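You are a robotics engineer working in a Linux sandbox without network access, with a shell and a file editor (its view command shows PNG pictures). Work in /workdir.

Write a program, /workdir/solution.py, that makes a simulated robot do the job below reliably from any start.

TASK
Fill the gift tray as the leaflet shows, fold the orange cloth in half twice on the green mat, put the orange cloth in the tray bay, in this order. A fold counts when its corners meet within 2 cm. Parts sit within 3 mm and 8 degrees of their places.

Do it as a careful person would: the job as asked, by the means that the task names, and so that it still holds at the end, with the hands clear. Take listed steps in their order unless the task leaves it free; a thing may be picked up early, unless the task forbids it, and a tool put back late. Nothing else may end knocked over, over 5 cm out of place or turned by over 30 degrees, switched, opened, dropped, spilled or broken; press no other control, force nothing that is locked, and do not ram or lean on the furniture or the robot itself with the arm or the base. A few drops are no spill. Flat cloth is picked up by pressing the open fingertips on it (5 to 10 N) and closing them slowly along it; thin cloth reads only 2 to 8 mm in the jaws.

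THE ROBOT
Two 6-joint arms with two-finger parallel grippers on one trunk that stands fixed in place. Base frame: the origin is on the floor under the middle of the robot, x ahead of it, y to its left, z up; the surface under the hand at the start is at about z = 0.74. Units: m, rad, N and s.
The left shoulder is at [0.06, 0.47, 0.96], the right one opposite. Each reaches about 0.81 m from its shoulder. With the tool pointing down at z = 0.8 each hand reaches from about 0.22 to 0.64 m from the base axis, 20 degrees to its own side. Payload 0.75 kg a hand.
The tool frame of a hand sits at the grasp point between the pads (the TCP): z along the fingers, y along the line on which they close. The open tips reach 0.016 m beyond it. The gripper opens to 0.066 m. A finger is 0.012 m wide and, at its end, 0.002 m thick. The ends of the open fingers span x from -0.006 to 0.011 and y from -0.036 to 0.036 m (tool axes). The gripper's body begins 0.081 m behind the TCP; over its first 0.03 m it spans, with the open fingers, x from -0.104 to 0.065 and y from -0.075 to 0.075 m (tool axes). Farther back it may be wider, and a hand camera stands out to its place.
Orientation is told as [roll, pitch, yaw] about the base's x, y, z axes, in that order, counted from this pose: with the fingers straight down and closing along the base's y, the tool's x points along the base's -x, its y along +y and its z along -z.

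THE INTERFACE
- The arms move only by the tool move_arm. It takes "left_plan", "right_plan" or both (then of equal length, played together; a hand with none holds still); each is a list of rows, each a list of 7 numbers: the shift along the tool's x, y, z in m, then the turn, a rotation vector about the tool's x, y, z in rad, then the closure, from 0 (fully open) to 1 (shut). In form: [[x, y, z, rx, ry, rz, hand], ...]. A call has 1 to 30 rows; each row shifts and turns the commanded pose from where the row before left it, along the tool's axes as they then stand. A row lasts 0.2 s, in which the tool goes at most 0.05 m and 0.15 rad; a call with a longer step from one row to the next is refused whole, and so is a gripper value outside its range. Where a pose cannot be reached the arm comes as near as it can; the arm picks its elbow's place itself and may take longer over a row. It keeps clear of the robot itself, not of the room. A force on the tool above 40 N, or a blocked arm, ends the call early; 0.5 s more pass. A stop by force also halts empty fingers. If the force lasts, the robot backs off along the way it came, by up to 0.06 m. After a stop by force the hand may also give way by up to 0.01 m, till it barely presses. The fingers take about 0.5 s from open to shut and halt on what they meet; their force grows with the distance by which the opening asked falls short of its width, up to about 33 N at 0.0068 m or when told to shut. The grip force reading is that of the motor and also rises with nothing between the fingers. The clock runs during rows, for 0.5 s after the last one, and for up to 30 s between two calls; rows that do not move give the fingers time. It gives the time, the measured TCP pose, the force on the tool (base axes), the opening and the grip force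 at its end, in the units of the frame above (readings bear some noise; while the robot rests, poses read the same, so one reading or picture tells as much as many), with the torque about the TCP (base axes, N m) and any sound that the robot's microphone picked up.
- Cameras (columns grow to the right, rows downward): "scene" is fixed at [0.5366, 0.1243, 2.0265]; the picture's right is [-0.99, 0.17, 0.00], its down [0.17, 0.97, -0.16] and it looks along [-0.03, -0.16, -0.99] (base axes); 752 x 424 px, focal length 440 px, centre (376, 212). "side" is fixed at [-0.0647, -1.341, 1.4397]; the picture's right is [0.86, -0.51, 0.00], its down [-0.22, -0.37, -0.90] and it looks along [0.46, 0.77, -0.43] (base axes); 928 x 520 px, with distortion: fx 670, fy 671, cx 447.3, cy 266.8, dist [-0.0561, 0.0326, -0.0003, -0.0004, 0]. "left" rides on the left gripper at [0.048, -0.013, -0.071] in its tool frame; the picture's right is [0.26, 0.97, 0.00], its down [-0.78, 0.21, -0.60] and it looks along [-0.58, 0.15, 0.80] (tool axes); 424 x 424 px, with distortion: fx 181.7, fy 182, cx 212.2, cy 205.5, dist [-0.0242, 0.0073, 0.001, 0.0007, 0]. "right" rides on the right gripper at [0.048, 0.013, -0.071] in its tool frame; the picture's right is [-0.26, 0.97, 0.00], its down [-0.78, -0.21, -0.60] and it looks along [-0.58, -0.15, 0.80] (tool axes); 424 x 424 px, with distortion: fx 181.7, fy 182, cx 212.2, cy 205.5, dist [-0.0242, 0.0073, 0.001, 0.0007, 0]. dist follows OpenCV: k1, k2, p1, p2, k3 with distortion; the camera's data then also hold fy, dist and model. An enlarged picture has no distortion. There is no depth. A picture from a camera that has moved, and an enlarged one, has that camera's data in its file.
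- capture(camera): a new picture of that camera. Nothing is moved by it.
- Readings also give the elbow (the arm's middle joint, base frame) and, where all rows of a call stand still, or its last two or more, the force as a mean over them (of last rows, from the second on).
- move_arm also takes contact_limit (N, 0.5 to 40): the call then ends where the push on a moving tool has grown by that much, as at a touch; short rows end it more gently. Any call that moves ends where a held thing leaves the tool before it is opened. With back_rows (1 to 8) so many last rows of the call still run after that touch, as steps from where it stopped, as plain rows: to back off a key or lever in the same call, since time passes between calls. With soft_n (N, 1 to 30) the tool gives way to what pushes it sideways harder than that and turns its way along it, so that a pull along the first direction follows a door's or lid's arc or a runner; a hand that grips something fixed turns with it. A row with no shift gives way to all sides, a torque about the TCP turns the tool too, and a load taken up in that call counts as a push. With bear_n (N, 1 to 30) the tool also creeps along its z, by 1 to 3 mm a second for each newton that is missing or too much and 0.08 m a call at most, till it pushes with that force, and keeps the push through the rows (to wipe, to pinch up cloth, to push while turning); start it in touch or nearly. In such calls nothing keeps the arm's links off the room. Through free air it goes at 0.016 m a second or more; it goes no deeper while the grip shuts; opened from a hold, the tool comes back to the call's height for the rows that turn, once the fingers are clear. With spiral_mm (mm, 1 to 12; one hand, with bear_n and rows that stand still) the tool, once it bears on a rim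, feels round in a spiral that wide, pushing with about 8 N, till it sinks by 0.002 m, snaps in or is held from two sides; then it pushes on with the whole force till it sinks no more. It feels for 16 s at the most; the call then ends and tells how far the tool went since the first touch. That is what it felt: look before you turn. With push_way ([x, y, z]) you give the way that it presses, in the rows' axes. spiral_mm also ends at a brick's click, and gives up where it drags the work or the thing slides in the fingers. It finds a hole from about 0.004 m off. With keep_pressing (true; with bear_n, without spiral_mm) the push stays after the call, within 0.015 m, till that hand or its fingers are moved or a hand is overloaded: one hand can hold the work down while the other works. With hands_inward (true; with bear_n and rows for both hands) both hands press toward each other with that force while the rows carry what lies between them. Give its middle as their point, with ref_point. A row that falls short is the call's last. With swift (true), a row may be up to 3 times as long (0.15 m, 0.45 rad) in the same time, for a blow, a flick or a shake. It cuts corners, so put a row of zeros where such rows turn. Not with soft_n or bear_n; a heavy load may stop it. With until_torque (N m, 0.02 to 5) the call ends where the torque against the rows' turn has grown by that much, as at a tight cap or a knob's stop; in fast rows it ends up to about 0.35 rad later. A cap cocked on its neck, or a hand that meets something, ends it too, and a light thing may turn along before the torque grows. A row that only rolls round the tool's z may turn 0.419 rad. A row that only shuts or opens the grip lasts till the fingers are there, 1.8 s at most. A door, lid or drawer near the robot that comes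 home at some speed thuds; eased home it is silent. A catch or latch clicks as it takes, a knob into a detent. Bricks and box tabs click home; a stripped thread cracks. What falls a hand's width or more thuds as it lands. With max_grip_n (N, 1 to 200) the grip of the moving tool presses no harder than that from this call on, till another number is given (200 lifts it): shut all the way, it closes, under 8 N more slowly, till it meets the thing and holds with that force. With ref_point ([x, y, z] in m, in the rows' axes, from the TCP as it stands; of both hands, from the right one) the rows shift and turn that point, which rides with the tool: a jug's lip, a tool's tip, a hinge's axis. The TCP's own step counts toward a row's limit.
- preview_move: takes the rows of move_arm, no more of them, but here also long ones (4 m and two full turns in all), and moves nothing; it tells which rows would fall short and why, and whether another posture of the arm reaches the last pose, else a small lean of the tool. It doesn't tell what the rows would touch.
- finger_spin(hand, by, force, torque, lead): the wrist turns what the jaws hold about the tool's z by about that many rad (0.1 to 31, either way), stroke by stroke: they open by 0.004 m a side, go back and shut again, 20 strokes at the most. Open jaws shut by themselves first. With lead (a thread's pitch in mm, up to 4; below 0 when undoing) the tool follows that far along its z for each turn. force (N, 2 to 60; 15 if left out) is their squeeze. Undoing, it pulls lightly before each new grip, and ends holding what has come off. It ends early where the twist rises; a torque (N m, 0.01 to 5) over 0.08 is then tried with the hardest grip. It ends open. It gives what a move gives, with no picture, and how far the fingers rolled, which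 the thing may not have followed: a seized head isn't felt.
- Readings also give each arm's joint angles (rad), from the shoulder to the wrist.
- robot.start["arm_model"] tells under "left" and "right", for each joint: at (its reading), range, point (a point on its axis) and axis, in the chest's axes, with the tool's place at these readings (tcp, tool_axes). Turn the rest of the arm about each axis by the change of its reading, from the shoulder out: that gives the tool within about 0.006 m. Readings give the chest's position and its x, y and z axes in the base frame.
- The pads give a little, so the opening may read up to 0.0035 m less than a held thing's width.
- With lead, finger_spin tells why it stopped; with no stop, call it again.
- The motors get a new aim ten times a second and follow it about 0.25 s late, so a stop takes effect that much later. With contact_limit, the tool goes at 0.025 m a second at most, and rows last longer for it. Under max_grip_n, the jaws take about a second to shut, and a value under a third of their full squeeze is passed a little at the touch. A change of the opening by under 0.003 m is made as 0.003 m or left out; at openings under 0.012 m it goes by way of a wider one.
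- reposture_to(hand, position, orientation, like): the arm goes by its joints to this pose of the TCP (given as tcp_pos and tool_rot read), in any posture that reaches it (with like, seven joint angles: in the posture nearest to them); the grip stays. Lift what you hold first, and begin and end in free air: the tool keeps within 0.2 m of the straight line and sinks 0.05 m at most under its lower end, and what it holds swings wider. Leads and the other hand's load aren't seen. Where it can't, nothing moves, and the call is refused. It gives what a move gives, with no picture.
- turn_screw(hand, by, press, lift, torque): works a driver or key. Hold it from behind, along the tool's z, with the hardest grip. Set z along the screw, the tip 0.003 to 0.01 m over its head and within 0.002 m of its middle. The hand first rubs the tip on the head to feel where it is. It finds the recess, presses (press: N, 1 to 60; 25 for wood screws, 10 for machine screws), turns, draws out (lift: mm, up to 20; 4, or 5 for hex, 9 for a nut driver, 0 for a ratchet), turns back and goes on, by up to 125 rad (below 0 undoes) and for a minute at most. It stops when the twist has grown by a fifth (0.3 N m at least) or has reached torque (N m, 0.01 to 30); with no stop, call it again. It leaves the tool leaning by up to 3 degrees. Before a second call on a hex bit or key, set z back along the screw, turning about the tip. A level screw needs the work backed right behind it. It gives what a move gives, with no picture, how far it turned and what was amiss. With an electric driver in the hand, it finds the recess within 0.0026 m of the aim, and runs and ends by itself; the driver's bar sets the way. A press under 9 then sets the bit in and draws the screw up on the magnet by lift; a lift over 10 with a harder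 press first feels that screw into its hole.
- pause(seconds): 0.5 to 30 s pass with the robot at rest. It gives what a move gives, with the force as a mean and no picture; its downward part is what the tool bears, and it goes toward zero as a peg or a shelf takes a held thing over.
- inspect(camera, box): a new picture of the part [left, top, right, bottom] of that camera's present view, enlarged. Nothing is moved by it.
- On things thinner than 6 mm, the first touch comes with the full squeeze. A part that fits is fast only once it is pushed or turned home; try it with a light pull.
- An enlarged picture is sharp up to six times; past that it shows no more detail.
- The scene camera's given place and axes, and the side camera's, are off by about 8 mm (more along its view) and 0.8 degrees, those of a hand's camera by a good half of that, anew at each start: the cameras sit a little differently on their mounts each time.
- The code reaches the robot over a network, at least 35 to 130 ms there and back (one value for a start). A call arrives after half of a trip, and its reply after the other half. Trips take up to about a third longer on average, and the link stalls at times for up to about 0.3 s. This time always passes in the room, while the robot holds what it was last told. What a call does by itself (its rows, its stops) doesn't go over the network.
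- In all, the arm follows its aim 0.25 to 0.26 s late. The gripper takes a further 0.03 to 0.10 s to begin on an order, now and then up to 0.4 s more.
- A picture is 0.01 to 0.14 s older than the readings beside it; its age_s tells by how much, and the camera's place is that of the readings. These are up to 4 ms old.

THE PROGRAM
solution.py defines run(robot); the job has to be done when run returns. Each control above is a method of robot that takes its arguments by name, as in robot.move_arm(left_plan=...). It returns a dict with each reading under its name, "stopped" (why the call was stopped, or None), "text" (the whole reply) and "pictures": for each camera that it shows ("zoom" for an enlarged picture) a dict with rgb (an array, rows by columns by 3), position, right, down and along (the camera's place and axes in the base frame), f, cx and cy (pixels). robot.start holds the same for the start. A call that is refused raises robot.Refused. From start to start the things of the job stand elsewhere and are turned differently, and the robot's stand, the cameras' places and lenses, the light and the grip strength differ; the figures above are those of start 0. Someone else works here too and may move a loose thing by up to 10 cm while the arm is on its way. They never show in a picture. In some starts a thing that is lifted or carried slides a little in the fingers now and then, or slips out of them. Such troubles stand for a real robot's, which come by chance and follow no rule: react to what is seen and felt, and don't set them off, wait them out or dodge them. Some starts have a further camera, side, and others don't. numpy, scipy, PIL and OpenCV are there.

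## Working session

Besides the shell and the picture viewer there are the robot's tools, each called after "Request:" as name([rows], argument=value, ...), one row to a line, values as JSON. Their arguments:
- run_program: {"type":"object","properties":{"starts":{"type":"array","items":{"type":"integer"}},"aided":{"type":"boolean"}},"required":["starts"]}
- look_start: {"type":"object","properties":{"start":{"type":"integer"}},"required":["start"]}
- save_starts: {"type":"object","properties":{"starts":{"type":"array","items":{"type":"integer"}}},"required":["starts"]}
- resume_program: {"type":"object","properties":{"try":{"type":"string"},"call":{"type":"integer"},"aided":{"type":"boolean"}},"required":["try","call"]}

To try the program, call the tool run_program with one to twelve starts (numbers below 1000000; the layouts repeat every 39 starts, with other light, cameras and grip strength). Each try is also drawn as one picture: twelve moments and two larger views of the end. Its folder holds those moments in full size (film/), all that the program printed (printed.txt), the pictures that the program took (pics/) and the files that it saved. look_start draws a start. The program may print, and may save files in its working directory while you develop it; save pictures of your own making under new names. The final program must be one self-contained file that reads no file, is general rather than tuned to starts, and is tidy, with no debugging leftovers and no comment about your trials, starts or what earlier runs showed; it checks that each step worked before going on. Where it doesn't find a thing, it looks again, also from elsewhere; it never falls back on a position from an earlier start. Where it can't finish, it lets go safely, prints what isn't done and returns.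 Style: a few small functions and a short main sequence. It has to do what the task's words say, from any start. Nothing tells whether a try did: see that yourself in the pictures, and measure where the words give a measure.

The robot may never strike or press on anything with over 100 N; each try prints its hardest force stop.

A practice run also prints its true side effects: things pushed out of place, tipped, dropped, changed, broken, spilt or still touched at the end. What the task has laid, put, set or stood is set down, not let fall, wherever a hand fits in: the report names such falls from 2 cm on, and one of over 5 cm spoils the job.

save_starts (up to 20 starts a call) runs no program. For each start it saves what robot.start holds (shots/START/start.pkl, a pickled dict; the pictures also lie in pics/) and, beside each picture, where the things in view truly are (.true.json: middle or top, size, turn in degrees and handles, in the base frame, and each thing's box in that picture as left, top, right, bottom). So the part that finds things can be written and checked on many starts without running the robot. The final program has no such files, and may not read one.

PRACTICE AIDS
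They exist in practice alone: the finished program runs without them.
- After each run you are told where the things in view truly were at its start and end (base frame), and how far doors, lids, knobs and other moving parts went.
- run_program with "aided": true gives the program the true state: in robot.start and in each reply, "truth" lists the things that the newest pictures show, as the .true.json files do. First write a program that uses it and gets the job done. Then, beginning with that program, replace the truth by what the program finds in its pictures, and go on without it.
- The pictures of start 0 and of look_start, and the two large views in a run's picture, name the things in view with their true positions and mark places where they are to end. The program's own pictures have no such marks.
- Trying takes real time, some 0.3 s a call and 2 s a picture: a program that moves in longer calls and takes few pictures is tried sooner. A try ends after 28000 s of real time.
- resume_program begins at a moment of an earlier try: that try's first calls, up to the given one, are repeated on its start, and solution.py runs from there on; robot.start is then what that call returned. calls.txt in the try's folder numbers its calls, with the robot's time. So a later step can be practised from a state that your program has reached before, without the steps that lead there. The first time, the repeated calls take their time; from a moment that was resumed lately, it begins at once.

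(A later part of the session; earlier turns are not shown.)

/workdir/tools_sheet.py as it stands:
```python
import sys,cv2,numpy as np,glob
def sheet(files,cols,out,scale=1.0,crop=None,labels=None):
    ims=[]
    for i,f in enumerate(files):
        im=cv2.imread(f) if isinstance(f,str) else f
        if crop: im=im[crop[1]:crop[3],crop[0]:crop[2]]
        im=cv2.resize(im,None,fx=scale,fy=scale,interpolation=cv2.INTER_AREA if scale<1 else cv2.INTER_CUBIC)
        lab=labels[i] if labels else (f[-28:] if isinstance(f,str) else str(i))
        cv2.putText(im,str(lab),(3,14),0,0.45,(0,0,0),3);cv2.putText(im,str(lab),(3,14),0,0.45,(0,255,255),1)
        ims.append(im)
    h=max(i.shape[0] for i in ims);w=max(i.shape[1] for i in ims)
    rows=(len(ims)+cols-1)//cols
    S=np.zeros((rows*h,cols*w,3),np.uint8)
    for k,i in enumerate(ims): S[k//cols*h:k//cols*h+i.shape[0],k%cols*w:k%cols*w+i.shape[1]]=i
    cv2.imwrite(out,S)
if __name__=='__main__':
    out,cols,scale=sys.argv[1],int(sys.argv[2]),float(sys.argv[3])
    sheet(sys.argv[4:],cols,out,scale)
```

View /workdir/tmp/a.png

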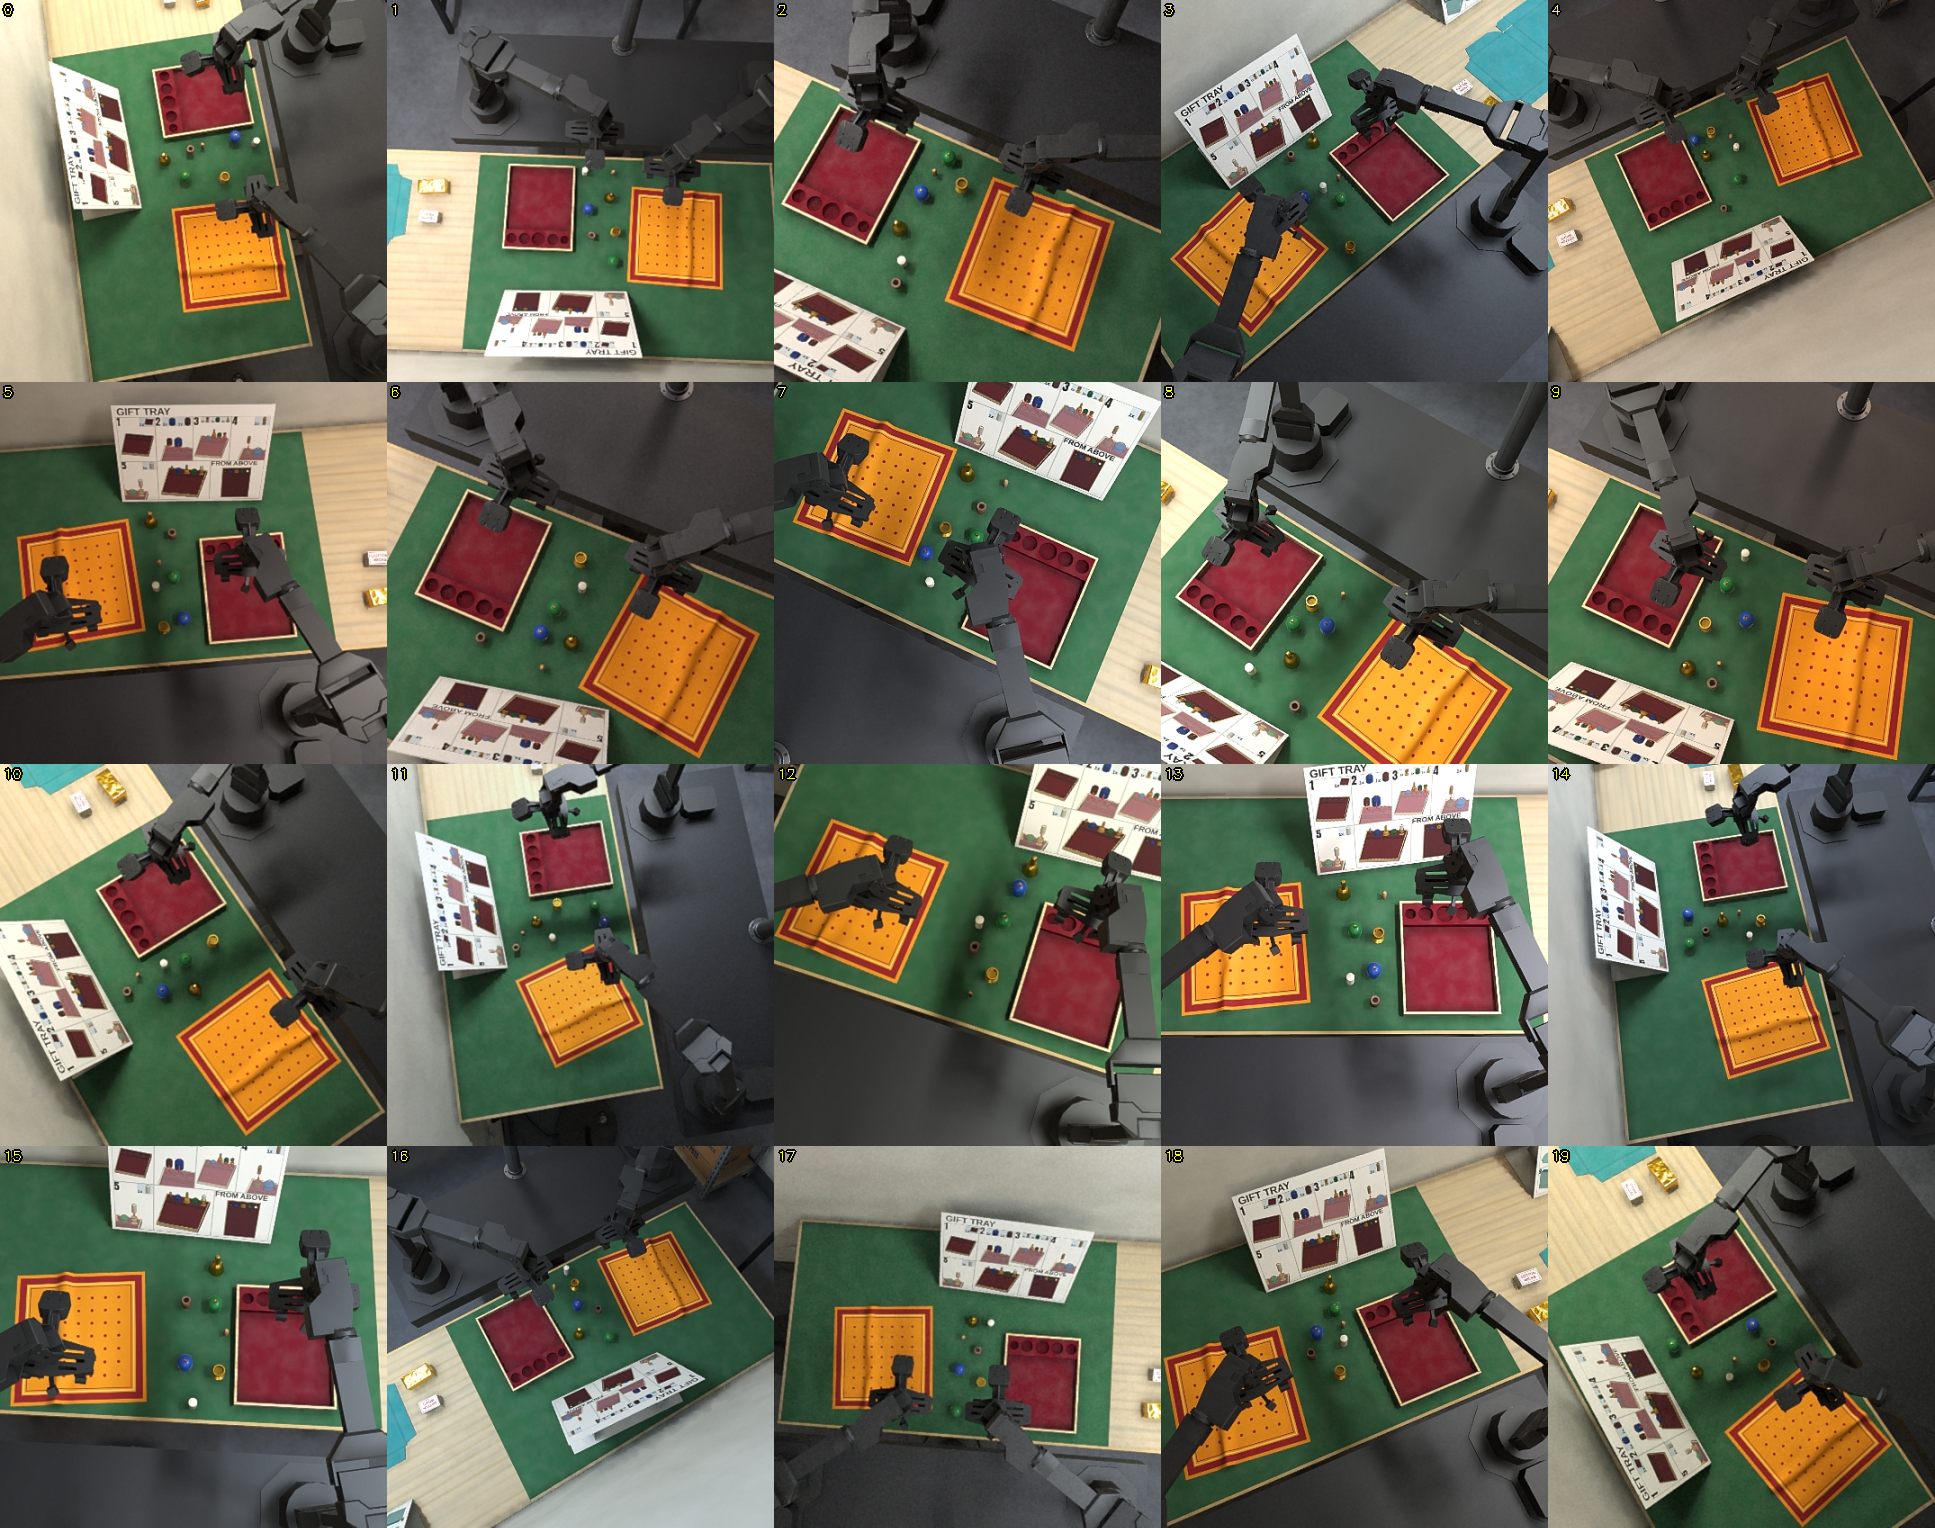

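```bash
cd /workdir; python3 - <<'E'
import json,pickle,numpy as np
names=set()
for i in range(39):
    T={}
    for c in ['scene','right','left','side']:
        for t in json.load(open(f'/workdir/shots/{i}/pics/000_{c}.true.json'))['things']: T[t['name']]=t
    s=pickle.load(open(f'/workdir/shots/{i}/start.pkl','rb'))
    for n in T:
        if n not in names: names.add(n); print(i,T[n])
    tr=np.array(T['red-lined gift tray']['centre'][:2])
    c=np.array(T['orange cloth']['own_corners'])
    e=c[1]-c[0];e2=c[2]-c[1]
    p=s['pictures']['scene'];q=s['pictures']['side']
    print(i,'cl %.3f %.3f yaw %.0f'%(np.linalg.norm(e),np.linalg.norm(e2),np.degrees(np.arctan2(e2[1],e2[0]))),'x %.2f..%.2f y %.2f..%.2f'%(c[:,0].min(),c[:,0].max(),c[:,1].min(),c[:,1].max()),'| cam',p['position'].round(2),p['f'],'side',q['position'].round(2), 'tcp',np.round(s['left_tcp_pos'],2),np.round(s['right_tcp_pos'],2), s['arm_model']['left']['point'][1])
E
cat > solution.py <<'E'
import numpy as np
def proj(p,P):
    d=np.array(P)-p['position']
    return np.array([p['cx']+p['f']*(d@p['right'])/(d@p['along']),p['cy']+p['f']*(d@p['down'])/(d@p['along'])])
def run(robot):
    T={t['name']:t for t in robot.start['truth']}
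    print(robot.start['truth'])
    tr=np.array(T['red-lined gift tray']['centre'])
    for cam in ['scene','side']:
        p=robot.start['pictures'][cam]
        c=proj(p,tr+[0.40,0.15,0.1])
        for w in [110]:
            r=robot.inspect(camera=cam,box=[int(c[0]-w),int(c[1]-w),int(c[0]+w),int(c[1]+w)])
            print({k:(v if k!='rgb' else v.shape) for k,v in r['pictures']['zoom'].items()})
            print(r['text'])
E
```

```text
0 {'name': 'incense stand', 'centre': [0.468, -0.21, 0.757], 'size': [0.026, 0.026, 0.034], 'yaw': -124.0, 'tilt': 0, 'foot_top_z': [0.74, 0.774], 'box': [389, 301, 401, 320]}
0 {'name': 'blue powder jar', 'centre': [0.315, -0.227, 0.765], 'size': [0.036, 0.036, 0.051], 'yaw': -81.0, 'tilt': 0, 'foot_top_z': [0.74, 0.791], 'box': [320, 318, 340, 343]}
0 {'name': 'brass bell', 'centre': [0.558, -0.192, 0.779], 'size': [0.042, 0.042, 0.079], 'yaw': -79.0, 'tilt': 0, 'foot_top_z': [0.74, 0.819], 'box': [418, 270, 438, 308]}
0 {'name': 'green powder jar', 'centre': [0.501, -0.125, 0.765], 'size': [0.036, 0.036, 0.051], 'yaw': -156.0, 'tilt': 0, 'foot_top_z': [0.74, 0.791], 'box': [383, 277, 400, 302]}
0 {'name': 'brass candlestick', 'centre': [0.375, -0.098, 0.763], 'size': [0.032, 0.032, 0.046], 'yaw': -52.0, 'tilt': 0, 'foot_top_z': [0.74, 0.786], 'box': [326, 285, 342, 310]}
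0 {'name': 'white candle', 'centre': [0.251, -0.197, 0.765], 'size': [0.02, 0.02, 0.051], 'yaw': 13.0, 'tilt': 0, 'foot_top_z': [0.74, 0.791], 'box': [288, 319, 301, 345]}
0 {'name': 'stubby incense stick', 'centre': [0.426, -0.217, 0.758], 'size': [0.012, 0.012, 0.036], 'yaw': 46.0, 'tilt': 0, 'foot_top_z': [0.74, 0.776], 'box': [375, 308, 382, 326]}
0 {'name': 'orange cloth', 'centre': [0.4, 0.147, 0.742], 'corners': [[0.578, 0.303, 0.74], [0.238, 0.32, 0.74], [0.222, -0.01, 0.74], [0.561, -0.027, 0.74]], 'top_z': 0.757, 'own_corners': [[0.238, 0.32, 0.74], [0.222, -0.01, 0.74], [0.561, -0.027, 0.74], [0.578, 0.303, 0.74]], 'lies_open': 1.0, 'box': [225, 230, 395, 308]}
0 {'name': 'green mat', 'top': [0.547, -0.08, 0.74], 'size': [1.08, 0.68], 'yaw': -90.0}
0 {'name': 'tray bay', 'top': [0.365, -0.385, 0.745], 'size': [0.232, 0.232], 'yaw': -90.0}
0 {'name': 'red-lined gift tray', 'centre': [0.396, -0.385, 0.752], 'size': [0.244, 0.306, 0.024], 'yaw': -90.0, 'tilt': 0, 'foot_top_z': [0.74, 0.764], 'box': [301, 308, 508, 430]}
0 cl 0.330 0.339 yaw -3 x 0.22..0.58 y -0.03..0.32 | cam [0.54 0.12 2.03] 440.5 side [-0.06 -1.34  1.44] tcp [0.35 0.05 1.01] [ 0.36 -0.3   1.08] [0.06, 0.47, 0.0]
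1 cl 0.329 0.340 yaw -3 x 0.31..0.66 y 0.03..0.38 | cam [ 0.59 -0.16  2.03] 399.4 side [ 0.25 -0.98  1.37] tcp [0.34 0.1  1.01] [ 0.26 -0.12  1.07] [0.06, 0.47, 0.0]
2 cl 0.330 0.340 yaw 4 x 0.23..0.59 y -0.10..0.25 | cam [ 0.65 -0.    2.04] 582.5 side [ 0.3  -1.23  1.18] tcp [ 0.29 -0.01  0.95] [ 0.34 -0.32  1.08] [0.06, 0.47, 0.0]
3 {'name': 'leaflet', 'centre': [0.757, -0.158, 0.873], 'size': [0.42, 0.193, 0.265], 'yaw': -89.0, 'tilt': 0, 'foot_top_z': [0.74, 1.005], 'box': [462, 152, 618, 326]}
3 cl 0.330 0.341 yaw 10 x 0.25..0.64 y -0.07..0.32 | cam [0.02 0.09 1.98] 467.0 side [-0.01 -1.43  1.41] tcp [0.35 0.03 1.  ] [ 0.42 -0.33  1.01] [0.06, 0.47, 0.0]
4 cl 0.330 0.340 yaw -6 x 0.27..0.64 y 0.07..0.44 | cam [ 0.68 -0.14  2.03] 398.8 side [-0.11 -0.85  1.35] tcp [0.34 0.08 1.02] [ 0.31 -0.17  1.06] [0.06, 0.47, 0.0]
5 cl 0.330 0.341 yaw 5 x 0.27..0.64 y -0.09..0.27 | cam [ 0.14 -0.17  2.01] 503.9 side [-0.24 -1.33  1.34] tcp [0.29 0.04 1.07] [ 0.37 -0.34  1.01] [0.06, 0.47, 0.0]
6 cl 0.330 0.340 yaw -7 x 0.26..0.64 y 0.06..0.43 | cam [0.63 0.05 2.05] 582.5 side [ 0.05 -0.97  1.3 ] tcp [0.33 0.12 0.99] [ 0.31 -0.18  1.07] [0.06, 0.47, 0.0]
7 cl 0.330 0.340 yaw 4 x 0.31..0.67 y -0.08..0.28 | cam [ 0.2  -0.28  1.99] 542.5 side [ 0.18 -1.08  1.32] tcp [0.35 0.04 1.03] [ 0.33 -0.25  1.04] [0.06, 0.47, 0.0]
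8 cl 0.330 0.341 yaw -4 x 0.25..0.60 y -0.04..0.31 | cam [0.66 0.11 2.02] 582.5 side [ 0.31 -1.15  1.21] tcp [0.35 0.05 1.01] [ 0.38 -0.33  1.  ] [0.06, 0.47, 0.0]
9 cl 0.330 0.341 yaw 13 x 0.23..0.63 y 0.03..0.43 | cam [0.64 0.06 2.04] 582.5 side [ 0.14 -0.96  1.35] tcp [0.33 0.13 1.02] [ 0.39 -0.15  0.98] [0.06, 0.47, 0.0]
10 cl 0.330 0.340 yaw 3 x 0.22..0.58 y -0.04..0.31 | cam [ 0.56 -0.    2.05] 494.0 side [-0.39 -1.57  1.67] tcp [0.28 0.05 1.05] [ 0.37 -0.36  1.02] [0.06, 0.47, 0.0]
11 cl 0.329 0.341 yaw 16 x 0.22..0.64 y -0.07..0.34 | cam [0.47 0.13 2.03] 402.4 side [ 0.05 -1.02  1.35] tcp [0.35 0.03 0.99] [ 0.42 -0.38  1.03] [0.06, 0.47, 0.0]
12 cl 0.330 0.341 yaw -4 x 0.24..0.60 y 0.00..0.35 | cam [ 0.09 -0.2   1.98] 582.5 side [ 0.3  -1.17  1.2 ] tcp [0.35 0.05 0.97] [ 0.43 -0.33  0.99] [0.06, 0.47, 0.0]
13 cl 0.329 0.341 yaw 6 x 0.24..0.62 y -0.03..0.34 | cam [ 0.03 -0.13  1.99] 544.7 side [ 0.07 -1.13  1.18] tcp [0.35 0.03 1.03] [ 0.41 -0.32  1.08] [0.06, 0.47, 0.0]
14 cl 0.330 0.340 yaw 6 x 0.23..0.60 y -0.02..0.34 | cam [0.53 0.31 1.98] 414.7 side [ 0.01 -1.04  1.24] tcp [0.34 0.07 0.98] [ 0.39 -0.36  0.99] [0.06, 0.47, 0.0]
15 cl 0.330 0.340 yaw 5 x 0.27..0.63 y -0.10..0.26 | cam [ 0.12 -0.21  1.98] 573.9 side [ 0.03 -1.13  1.13] tcp [0.29 0.02 1.06] [ 0.42 -0.41  1.08] [0.06, 0.47, 0.0]
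16 cl 0.329 0.340 yaw -7 x 0.24..0.62 y 0.07..0.44 | cam [ 0.78 -0.3   1.97] 383.9 side [0.09 1.06 1.22] tcp [0.33 0.11 0.98] [ 0.36 -0.21  1.04] [0.06, 0.47, 0.0]
17 cl 0.330 0.340 yaw 4 x 0.26..0.62 y 0.06..0.42 | cam [ 0.42 -0.03  2.04] 434.2 side [ 0.08 -0.94  1.32] tcp [0.33 0.12 1.01] [ 0.33 -0.13  1.04] [0.06, 0.47, 0.0]
18 cl 0.329 0.340 yaw -6 x 0.25..0.62 y -0.04..0.32 | cam [ 0.07 -0.03  1.96] 505.9 side [-0.1  -0.98  1.22] tcp [0.35 0.05 1.01] [ 0.37 -0.33  1.04] [0.06, 0.47, 0.0]
19 cl 0.329 0.340 yaw 8 x 0.21..0.59 y -0.04..0.33 | cam [0.57 0.01 2.05] 497.9 side [ 0.11 -1.13  1.14] tcp [0.35 0.01 0.98] [ 0.46 -0.34  1.01] [0.06, 0.47, 0.0]
20 cl 0.330 0.340 yaw 16 x 0.23..0.65 y -0.16..0.25 | cam [ 0.63 -0.07  2.03] 552.4 side [ 0.39 -1.25  1.27] tcp [ 0.29 -0.    0.95] [ 0.31 -0.32  1.05] [0.06, 0.47, 0.0]
21 cl 0.330 0.340 yaw 6 x 0.30..0.67 y -0.11..0.25 | cam [ 0.13 -0.3   2.01] 473.2 side [-0.13 -1.44  1.37] tcp [ 0.29 -0.    1.03] [ 0.36 -0.4   1.07] [0.06, 0.47, 0.0]
22 cl 0.329 0.340 yaw 14 x 0.25..0.66 y -0.05..0.35 | cam [0.43 0.12 2.05] 385.7 side [-0.03 -1.42  1.38] tcp [0.35 0.05 1.  ] [ 0.46 -0.37  0.99] [0.06, 0.47, 0.0]
23 cl 0.329 0.339 yaw -9 x 0.23..0.62 y 0.07..0.45 | cam [-0.03  0.02  1.98] 528.7 side [ 0.09 -1.    1.34] tcp [0.33 0.14 1.  ] [ 0.37 -0.19  1.01] [0.06, 0.47, 0.0]
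24 cl 0.329 0.339 yaw 11 x 0.21..0.60 y -0.07..0.32 | cam [-0.02 -0.01  1.99] 500.8 side [ 0.69 -1.2   1.13] tcp [0.28 0.05 1.06] [ 0.41 -0.28  1.02] [0.06, 0.47, 0.0]
25 cl 0.329 0.340 yaw 5 x 0.21..0.58 y -0.07..0.29 | cam [ 0.13 -0.18  2.01] 530.9 side [ 0.28 -1.15  1.3 ] tcp [0.29 0.04 1.07] [ 0.41 -0.34  0.98] [0.06, 0.47, 0.0]
26 cl 0.329 0.340 yaw -0 x 0.36..0.70 y -0.10..0.23 | cam [ 0.27 -0.15  2.01] 481.0 side [-0.06 -1.03  1.22] tcp [0.29 0.03 1.05] [ 0.4  -0.44  1.06] [0.06, 0.47, 0.0]
27 cl 0.329 0.341 yaw 4 x 0.30..0.67 y -0.16..0.19 | cam [ 0.65 -0.12  2.04] 582.5 side [-0.04 -1.08  1.28] tcp [ 0.29 -0.02  0.98] [ 0.32 -0.32  1.03] [0.06, 0.47, 0.0]
28 cl 0.330 0.340 yaw 13 x 0.22..0.62 y -0.04..0.36 | cam [0.14 0.08 1.98] 453.8 side [0.19 0.96 1.25] tcp [0.35 0.06 0.98] [ 0.35 -0.36  0.99] [0.06, 0.47, 0.0]
29 cl 0.329 0.340 yaw 10 x 0.23..0.62 y -0.03..0.36 | cam [0.45 0.04 2.04] 445.3 side [-0.15 -0.91  1.31] tcp [0.35 0.05 0.99] [ 0.42 -0.34  0.98] [0.06, 0.47, 0.0]
30 cl 0.329 0.340 yaw 4 x 0.26..0.62 y -0.17..0.18 | cam [-0.07 -0.05  2.32] 582.5 side [ 0.23 -1.28  1.15] tcp [ 0.28 -0.05  0.95] [ 0.39 -0.44  0.99] [0.06, 0.47, 0.0]
31 cl 0.329 0.340 yaw 12 x 0.21..0.61 y -0.04..0.36 | cam [0.45 0.11 2.05] 406.3 side [ 0.36 -1.16  1.3 ] tcp [0.29 0.01 1.06] [ 0.36 -0.37  1.07] [0.06, 0.47, 0.0]
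32 cl 0.329 0.340 yaw 9 x 0.26..0.65 y 0.03..0.41 | cam [0.6  0.24 2.02] 529.3 side [ 0.13 -0.96  1.34] tcp [0.33 0.13 0.99] [ 0.36 -0.21  1.04] [0.06, 0.47, 0.0]
33 cl 0.330 0.340 yaw -7 x 0.23..0.61 y 0.05..0.42 | cam [-0.04 -0.24  2.27] 582.5 side [ 0.77 -1.02  1.26] tcp [0.34 0.1  1.05] [ 0.41 -0.25  1.04] [0.06, 0.47, 0.0]
34 cl 0.329 0.340 yaw -1 x 0.23..0.58 y -0.03..0.31 | cam [0.69 0.17 2.  ] 530.6 side [ 0.26 -1.09  1.36] tcp [0.28 0.05 1.06] [ 0.37 -0.31  1.08] [0.06, 0.47, 0.0]
35 cl 0.330 0.340 yaw 4 x 0.28..0.65 y -0.05..0.30 | cam [ 0.65 -0.2   2.04] 369.2 side [0.03 0.94 1.22] tcp [0.35 0.03 1.03] [ 0.34 -0.3   1.01] [0.06, 0.47, 0.0]
36 cl 0.329 0.340 yaw 5 x 0.28..0.66 y -0.05..0.31 | cam [ 0.   -0.07  1.98] 549.2 side [-0.01  1.23  1.49] tcp [0.35 0.04 1.01] [ 0.4  -0.38  1.  ] [0.06, 0.47, 0.0]
37 cl 0.329 0.340 yaw -15 x 0.25..0.66 y -0.06..0.35 | cam [0.04 0.08 1.99] 417.9 side [ 0.03 -1.51  1.13] tcp [0.29 0.01 1.08] [ 0.36 -0.35  0.98] [0.06, 0.47, 0.0]
38 cl 0.330 0.340 yaw -6 x 0.24..0.62 y -0.07..0.30 | cam [ 0.71 -0.11  2.02] 481.5 side [ 0.11 -1.11  1.14] tcp [0.29 0.02 1.07] [ 0.43 -0.42  1.03] [0.06, 0.47, 0.0]
```

Request:
run_program(starts=[5], aided=true)

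```text
start 5: the program crashed; ended at 0 s after 1 calls; force stops 0; side effects: none; picture: runs/003_start5/film.png
truly, at the start (base frame, m): incense stand middle [0.571, -0.185, 0.757], turned -166.0 degrees; blue powder jar middle [0.32, -0.198, 0.765], turned -90.0 degrees; brass bell middle [0.617, -0.125, 0.779], turned -62.0 degrees; green powder jar middle [0.441, -0.178, 0.765], turned 174.0 degrees; brass candlestick middle [0.299, -0.141, 0.763], turned -158.0 degrees; white candle middle [0.416, -0.128, 0.765], turned -14.0 degrees; stubby incense stick middle [0.486, -0.141, 0.758], turned 44.0 degrees; orange cloth middle [0.451, 0.092, 0.742], its own corners [[0.266, 0.24, 0.74], [0.297, -0.089, 0.74], [0.636, -0.057, 0.74], [0.604, 0.272, 0.74]], 100% lying open; green mat top [0.547, -0.08, 0.74], turned -90.0 degrees; tray bay top [0.365, -0.385, 0.745], turned -90.0 degrees; red-lined gift tray middle [0.396, -0.385, 0.752], turned -90.0 degrees; leaflet middle [0.772, -0.26, 0.873], turned -94.0 degrees
truly, at the end (base frame, m): incense stand middle [0.571, -0.185, 0.757], turned -166.0 degrees; blue powder jar middle [0.32, -0.198, 0.765], turned -90.0 degrees; brass bell middle [0.617, -0.125, 0.779], turned -62.0 degrees; green powder jar middle [0.441, -0.178, 0.765], turned 174.0 degrees; brass candlestick middle [0.299, -0.141, 0.763], turned -158.0 degrees; white candle middle [0.416, -0.128, 0.765], turned -14.0 degrees; stubby incense stick middle [0.486, -0.141, 0.758], turned 44.0 degrees; orange cloth middle [0.451, 0.092, 0.742], its own corners [[0.266, 0.24, 0.74], [0.297, -0.089, 0.74], [0.636, -0.057, 0.74], [0.604, 0.272, 0.74]], 100% lying open; green mat top [0.547, -0.08, 0.74], turned -90.0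 degrees; tray bay top [0.365, -0.385, 0.745], turned -90.0 degrees; red-lined gift tray middle [0.396, -0.385, 0.752], turned -90.0 degrees; leaflet middle [0.772, -0.26, 0.873], turned -94.0 degrees
[{'name': 'incense stand', 'centre': [0.571, -0.185, 0.757], 'size': [0.026, 0.026, 0.034], 'yaw': -166.0, 'tilt': 0, 'foot_top_z': [0.74, 0.774]}, {'name': 'blue powder jar', 'centre': [0.32, -0.198, 0.765], 'size': [0.036, 0.036, 0.051], 'yaw': -90.0, 'tilt': 0, 'foot_top_z': [0.74, 0.791]}, {'name': 'brass bell', 'centre': [0.617, -0.125, 0.779], 'size': [0.042, 0.042, 0.079], 'yaw': -62.0, 'tilt': 0, 'foot_top_z': [0.74, 0.819]}, {'name': 'green powder jar', 'centre': [0.441, -0.178, 0.765], 'size': [0.036, 0.036, 0.051], 'yaw': 174.0, 'tilt': 0, 'foot_top_z': [0.74, 0.791]}, {'name': 'brass candlestick', 'centre': [0.299, -0.141, 0.763], 'size': [0.032, 0.032, 0.046], 'yaw': -158.0, 'tilt': 0, 'foot_top_z': [0.74, 0.786]}, {'name': 'white candle', 'centre': [0.416, -0.128, 0.765], 'size': [0.02, 0.02, 0.051], 'yaw': -14.0, 'tilt': 0, 'foot_top_z': [0.74, 0.791]}, {'name': 'stubby incense stick', 'centre': [0.486, -0.141, 0.758], 'size': [0.012, 0.012, 0.036], 'yaw': 44.0, 'tilt': 0, 'foot_top_z': [0.74, 0.776]}, {'name': 'orange cloth', 'centre': [0.451, 0.092, 0.742], 'corners': [[0.636, -0.057, 0.74], [0.604, 0.272, 0.74], [0.266, 0.24, 0.74], [0.297, -0.089, 0.74]], 'top_z': 0.757, 'own_corners': [[0.266, 0.24, 0.74], [0.297, -0.089, 0.74], [0.636, -0.057, 0.74], [0.604, 0.272, 0.74]], 'lies_open': 1.0}, {'name': 'green mat', 'top': [0.547, -0.08, 0.74], 'size': [1.08, 0.68], 'yaw': -90.0}, {'name': 'tray bay', 'top': [0.365, -0.385, 0.745], 'size': [0.232, 0.232], 'yaw': -90.0}, {'name': 'red-lined gift tray', 'centre': [0.396, -0.385, 0.752], 'size': [0.244, 0.306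, 0.024], 'yaw': -90.0, 'tilt': 0, 'foot_top_z': [0.74, 0.764]}, {'name': 'leaflet', 'centre': [0.772, -0.26, 0.873], 'size': [0.42, 0.193, 0.265], 'yaw': -94.0, 'tilt': 0, 'foot_top_z': [0.74, 1.005]}]
Traceback (most recent call last):
  File "solution.py", line 13, in run
    r=robot.inspect(camera=cam,box=[int(c[0]-w),int(c[1]-w),int(c[0]+w),int(c[1]+w)])
Refused: -42 is not a number from 0 to 424
```

```bash
cd /workdir; cat > solution.py <<'E'
import numpy as np
def proj(p,P):
    d=np.array(P)-p['position']
    return np.array([p['cx']+p['f']*(d@p['right'])/(d@p['along']),p['cy']+p['f']*(d@p['down'])/(d@p['along'])])
def run(robot):
    for cam,box in [('scene',[280,10,490,150]),('scene',[380,70,490,150]),('scene',[290,20,390,150]),('scene',[300,130,520,310]),('scene',[380,160,510,230])]:
        r=robot.inspect(camera=cam,box=box)
        print({k:(v if k!='rgb' else v.shape) for k,v in r['pictures']['zoom'].items()})
        print(r['text'])
    p=robot.start['pictures']['side']
    for P,w in [([0.772,-0.26,0.873],110),([0.45,-0.17,0.76],80)]:
        c=proj(p,P)
        r=robot.inspect(camera='side',box=[int(c[0]-w),int(c[1]-w),int(c[0]+w),int(c[1]+w)])
        print({k:(v if k!='rgb' else v.shape) for k,v in r['pictures']['zoom'].items()})
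E
```

```text
(no output)
```

Request:
run_program(starts=[5])

```text
start 5: the program ran to its end; ended at 1 s after 7 calls; force stops 0; side effects: none; picture: runs/004_start5/film.png
truly, at the start (base frame, m): incense stand middle [0.571, -0.185, 0.757], turned -166.0 degrees; blue powder jar middle [0.32, -0.198, 0.765], turned -90.0 degrees; brass bell middle [0.617, -0.125, 0.779], turned -62.0 degrees; green powder jar middle [0.441, -0.178, 0.765], turned 174.0 degrees; brass candlestick middle [0.299, -0.141, 0.763], turned -158.0 degrees; white candle middle [0.416, -0.128, 0.765], turned -14.0 degrees; stubby incense stick middle [0.486, -0.141, 0.758], turned 44.0 degrees; orange cloth middle [0.451, 0.092, 0.742], its own corners [[0.266, 0.24, 0.74], [0.297, -0.089, 0.74], [0.636, -0.057, 0.74], [0.604, 0.272, 0.74]], 100% lying open; green mat top [0.547, -0.08, 0.74], turned -90.0 degrees; tray bay top [0.365, -0.385, 0.745], turned -90.0 degrees; red-lined gift tray middle [0.396, -0.385, 0.752], turned -90.0 degrees; leaflet middle [0.772, -0.26, 0.873], turned -94.0 degrees
truly, at the end (base frame, m): incense stand middle [0.571, -0.185, 0.757], turned -166.0 degrees; blue powder jar middle [0.32, -0.198, 0.765], turned -90.0 degrees; brass bell middle [0.617, -0.125, 0.779], turned -62.0 degrees; green powder jar middle [0.441, -0.178, 0.765], turned 174.0 degrees; brass candlestick middle [0.299, -0.141, 0.763], turned -158.0 degrees; white candle middle [0.416, -0.128, 0.765], turned -14.0 degrees; stubby incense stick middle [0.486, -0.141, 0.758], turned 44.0 degrees; orange cloth middle [0.451, 0.092, 0.742], its own corners [[0.266, 0.24, 0.74], [0.297, -0.089, 0.74], [0.636, -0.057, 0.74], [0.604, 0.272, 0.74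]], 100% lying open; green mat top [0.547, -0.08, 0.74], turned -90.0 degrees; tray bay top [0.365, -0.385, 0.745], turned -90.0 degrees; red-lined gift tray middle [0.396, -0.385, 0.752], turned -90.0 degrees; leaflet middle [0.772, -0.26, 0.873], turned -94.0 degrees
{'position': array([ 0.1401, -0.1738,  2.0128]), 'right': array([-0.0777, -0.997 ,  0.    ]), 'down': array([-0.9693,  0.0755, -0.2341]), 'along': array([ 0.2334, -0.0182, -0.9722]), 'f': 1526.1, 'cx': 348.7, 'cy': 611.8, 'age_s': 0.037, 'rgb': (424, 752, 3)}
3.03 times; it has an f, cx and cy of its own
{'position': array([ 0.1401, -0.1738,  2.0128]), 'right': array([-0.0777, -0.997 ,  0.    ]), 'down': array([-0.9693,  0.0755, -0.2341]), 'along': array([ 0.2334, -0.0182, -0.9722]), 'f': 2670.7, 'cx': 63.3, 'cy': 752.6, 'age_s': 0.028, 'rgb': (424, 752, 3)}
5.30 times; it has an f, cx and cy of its own
{'position': array([ 0.1401, -0.1738,  2.0128]), 'right': array([-0.0777, -0.997 ,  0.    ]), 'down': array([-0.9693,  0.0755, -0.2341]), 'along': array([ 0.2334, -0.0182, -0.9722]), 'f': 1643.5, 'cx': 493.4, 'cy': 626.2, 'age_s': 0.045, 'rgb': (424, 752, 3)}
3.26 times; it has an f, cx and cy of its own
{'position': array([ 0.1401, -0.1738,  2.0128]), 'right': array([-0.0777, -0.997 ,  0.    ]), 'down': array([-0.9693,  0.0755, -0.2341]), 'along': array([ 0.2334, -0.0182, -0.9722]), 'f': 1187.0, 'cx': 295.9, 'cy': 193.2, 'age_s': 0.039, 'rgb': (424, 752, 3)}
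2.36 times; it has an f, cx and cy of its own
{'position': array([ 0.1401, -0.1738,  2.0128]), 'right': array([-0.0777, -0.997 ,  0.    ]), 'down': array([-0.9693,  0.0755, -0.2341]), 'along': array([ 0.2334, -0.0182, -0.9722]), 'f': 2914.9, 'cx': -23.1, 'cy': 310.3, 'age_s': 0.033, 'rgb': (424, 752, 3)}
5.78 times; it has an f, cx and cy of its own
{'position': array([-0.2436, -1.3281,  1.3354]), 'right': array([ 0.8164, -0.5775,  0.    ]), 'down': array([-0.1915, -0.2708, -0.9434]), 'along': array([ 0.5448,  0.7702, -0.3317]), 'f': 1570.7, 'cx': 244.9, 'cy': 310.5, 'age_s': 0.029, 'rgb': (518, 928, 3)}
{'position': array([-0.2436, -1.3281,  1.3354]), 'right': array([ 0.8164, -0.5775,  0.    ]), 'down': array([-0.1915, -0.2708, -0.9434]), 'along': array([ 0.5448,  0.7702, -0.3317]), 'f': 2166.5, 'cx': 617.5, 'cy': 115.7, 'age_s': 0.046, 'rgb': (518, 928, 3)}
```

```bash
cd /workdir; ls -R runs/004_start5; cat runs/004_start5/calls.txt; python3 tools_sheet.py tmp/a.png 2 1.0 runs/004_start5/pics/*zoom*.png
```

```text
runs/004_start5:
calls.txt
film
film.png
pics
printed.txt
solution.py

runs/004_start5/film:
00_0s.png
01_0s.png
02_0s.png
03_0s.png
04_0s.png
05_0s.png
06_1s.png
07_1s.png
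08_1s.png
09_1s.png
10_1s.png
11_1s.png

runs/004_start5/pics:
000_left.json
000_left.png
000_right.json
000_right.png
000_scene.json
000_scene.png
000_side.json
000_side.png
001_zoom.json
001_zoom.png
002_zoom.json
002_zoom.png
003_zoom.json
003_zoom.png
004_zoom.json
004_zoom.png
005_zoom.json
005_zoom.png
006_zoom.json
006_zoom.png
007_zoom.json
007_zoom.png
1 0.1 s inspect
2 0.3 s inspect
3 0.5 s inspect
4 0.6 s inspect
5 0.8 s inspect
6 0.9 s inspect
7 1.1 s inspect
```

View /workdir/tmp/a.png

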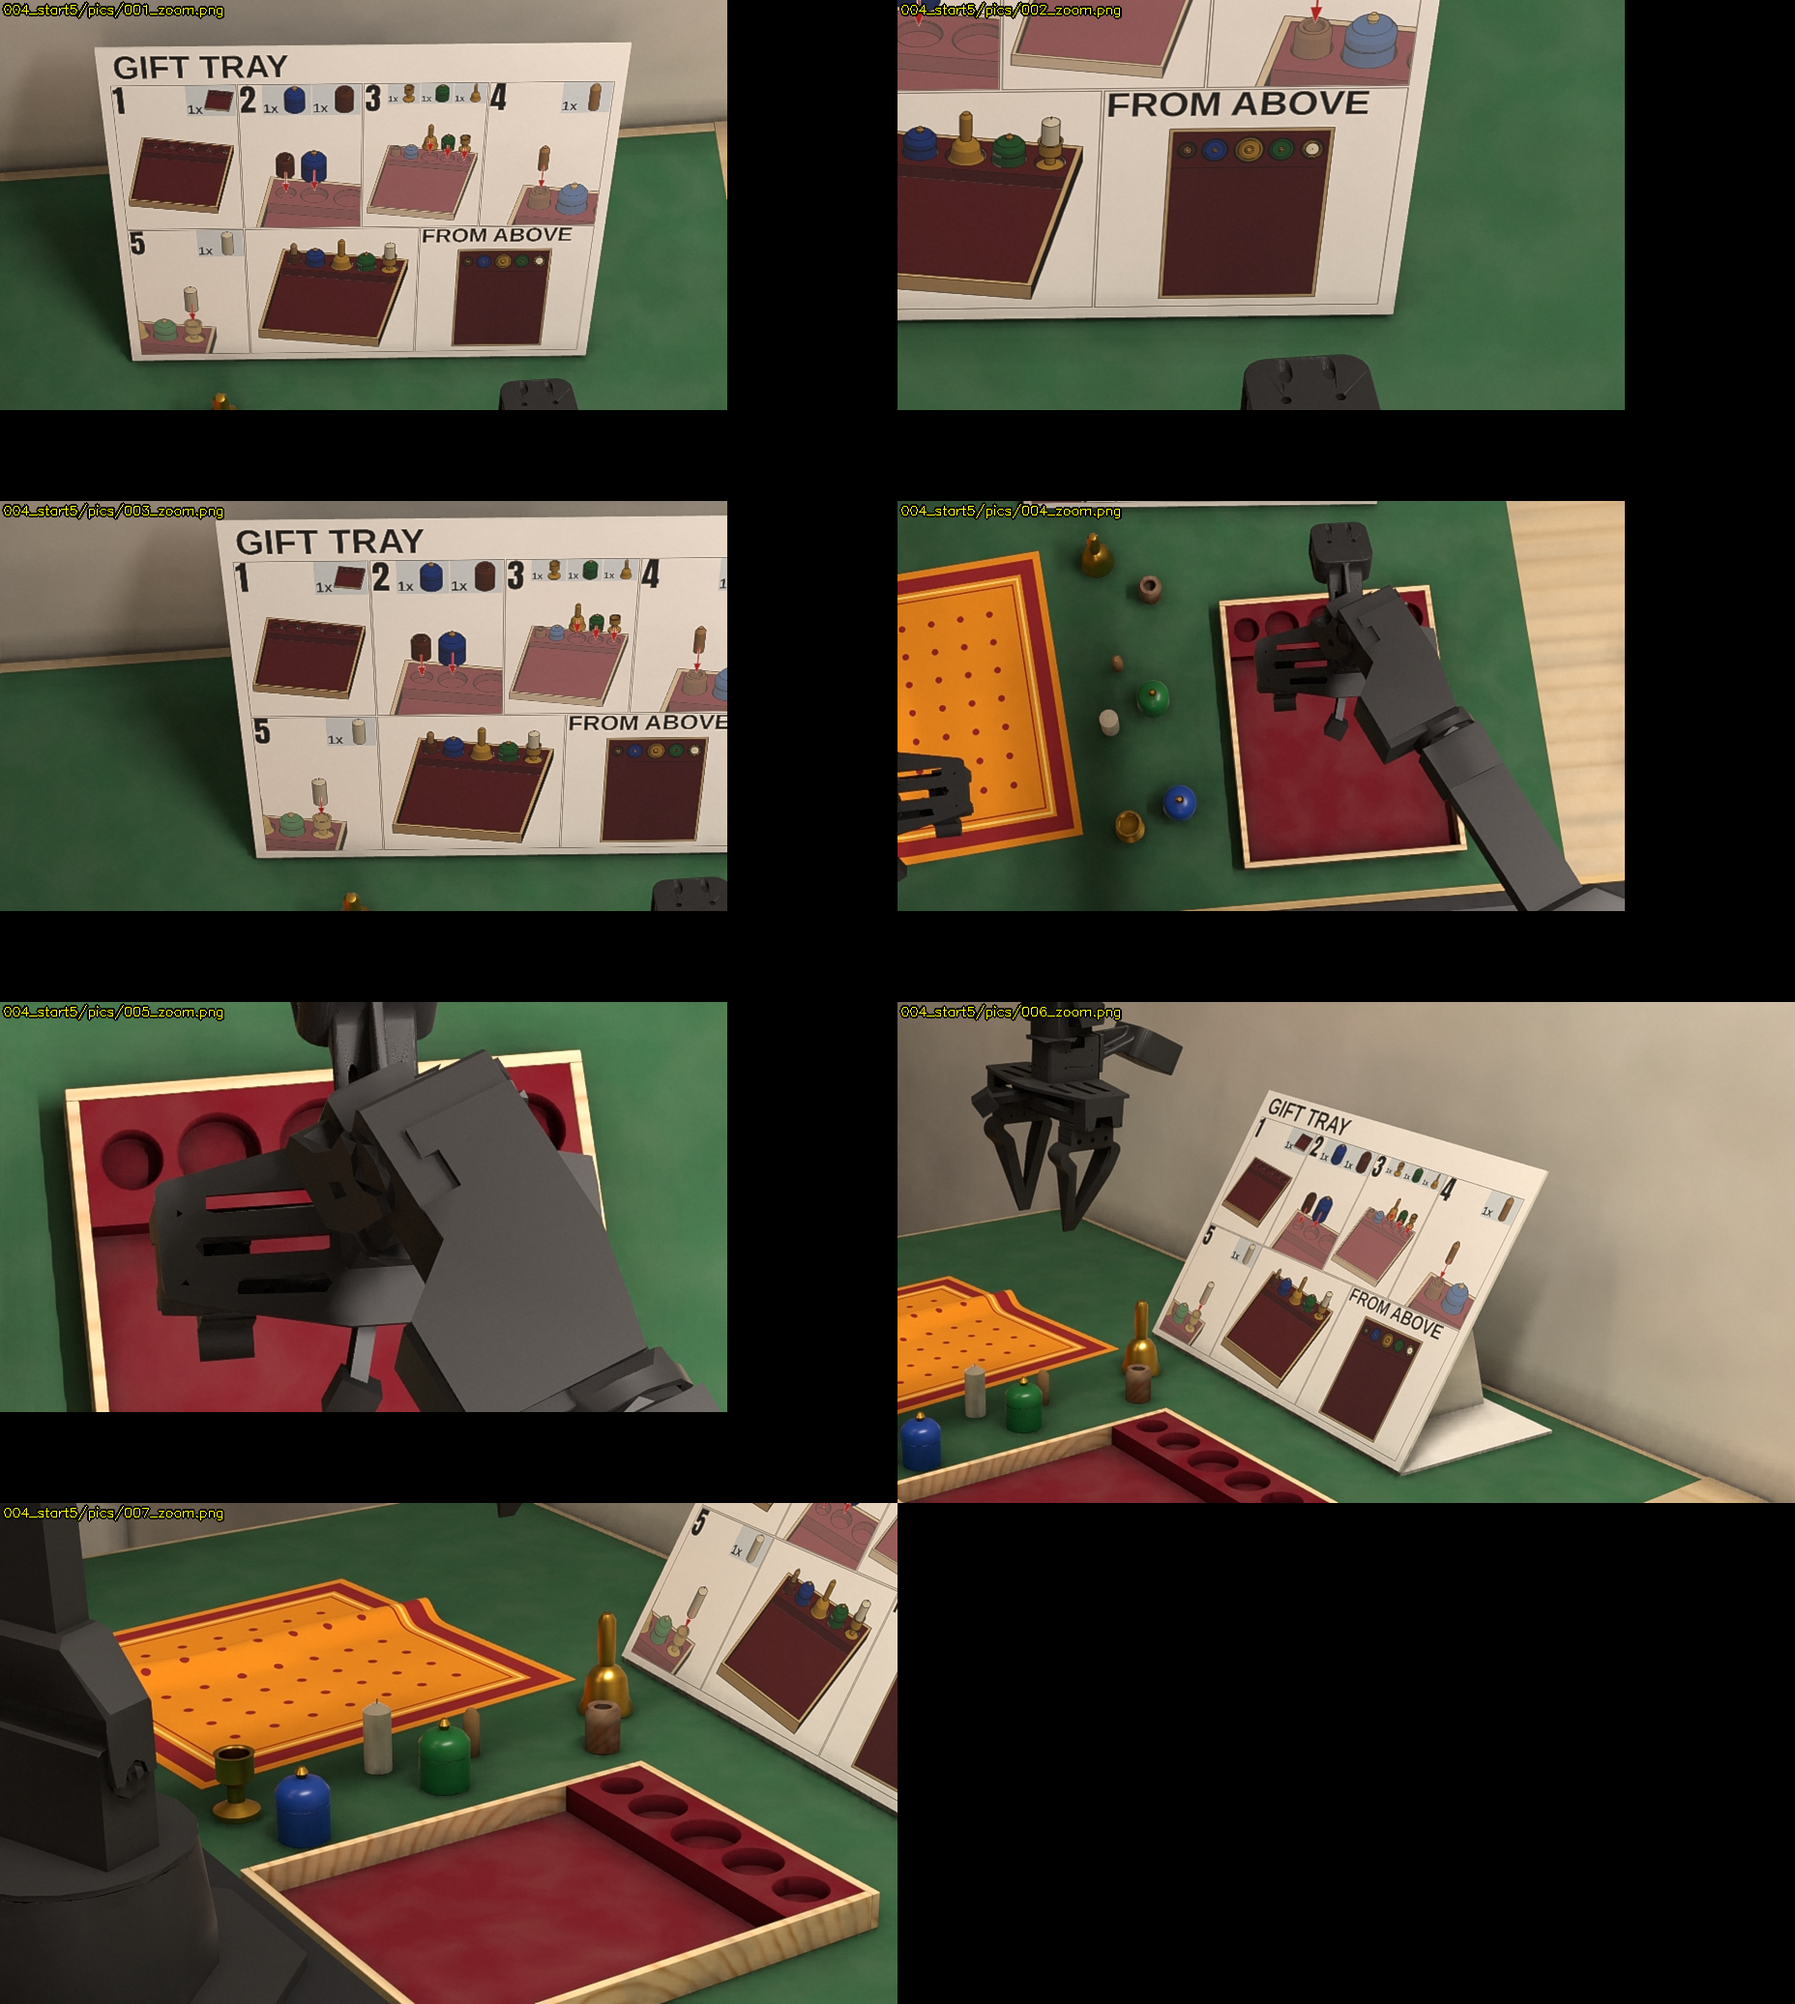

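```bash
cd /workdir; cat > dev.py <<'E'
import json,pickle,numpy as np,cv2,glob,os
from tools_sheet import sheet
def load(i):
    T={}
    for c in ['scene','right','left','side']:
        f=f'/workdir/shots/{i}/pics/000_{c}.true.json'
        if os.path.exists(f):
            for t in json.load(open(f))['things']: T[t['name']]=t
    return pickle.load(open(f'/workdir/shots/{i}/start.pkl','rb')),T
def pic(f):
    p=json.load(open(f.replace('.png','.json')))
    for k in ['position','right','down','along','dist']:
        if k in p: p[k]=np.array(p[k],float)
    p['rgb']=cv2.imread(f)[:,:,::-1].copy()
    return p
def proj(p,P):
    d=np.asarray(P,float)-p['position']
    z=d@p['along'];x=(d@p['right'])/z;y=(d@p['down'])/z
    if 'dist' in p:
        k1,k2,p1,p2,k3=p['dist'];r=x*x+y*y;g=1+r*(k1+r*(k2+r*k3))
        x,y=x*g+2*p1*x*y+p2*(r+2*x*x),y*g+p1*(r+2*y*y)+2*p2*x*y
    return np.stack([p['cx']+p['f']*x,p['cy']+p.get('fy',p['f'])*y],-1)
def rect(p,o,u,v,w,h):
    U,V=np.meshgrid(np.arange(w),np.arange(h))
    uv=proj(p,np.asarray(o)+U[...,None]*np.asarray(u)+V[...,None]*np.asarray(v)).astype(np.float32)
    return cv2.remap(p['rgb'][:,:,::-1].copy(),uv[...,0]-.5,uv[...,1]-.5,cv2.INTER_CUBIC)
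E
python3 - <<'E'
from dev import *
ims=[];ims2=[]
for i in range(39):
    s,T=load(i)
    tr=np.array(T['red-lined gift tray']['centre'])
    if 'leaflet' in T: print(i,np.round(np.array(T['leaflet']['centre'])-tr,3),T['leaflet']['yaw'])
    # leaflet plane
    o=tr+[0.46,0.42,0.27]
    row=[]
    for c in ['scene','side','right']:
        p=s['pictures'][c]
        row.append(rect(p,o,[0,-.002,0],np.array([-.17,0,-.265])/0.315*.002,280,180))
    ims.append(np.hstack(row[:2]))
    ims2.append(rect(s['pictures']['scene'],tr*[1,1,0]+[.30,.45,.76],[0,-.002,0],[-.002,0,0],300,250))
sheet(ims[:21],3,'tmp/a.png');sheet(ims[21:],3,'tmp/b.png');sheet(ims2,7,'tmp/c.png',0.9)
E
```

```text
3 [0.361 0.227 0.121] -89.0
5 [0.376 0.125 0.121] -94.0
8 [0.376 0.114 0.121] -84.0
9 [0.356 0.135 0.121] -84.0
11 [0.374 0.155 0.121] -87.0
12 [0.388 0.034 0.121] -86.0
13 [0.363 0.149 0.121] -82.0
14 [0.403 0.139 0.121] -90.0
19 [0.365 0.226 0.121] -91.0
22 [0.347 0.085 0.121] -74.0
23 [0.382 0.052 0.121] -92.0
24 [0.371 0.202 0.121] -90.0
25 [0.35  0.161 0.121] -92.0
28 [0.366 0.057 0.121] -98.0
29 [0.369 0.055 0.121] -95.0
30 [0.372 0.017 0.121] -82.0
33 [0.37  0.114 0.121] -89.0
36 [0.334 0.148 0.121] -92.0
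37 [0.381 0.072 0.121] -84.0
```

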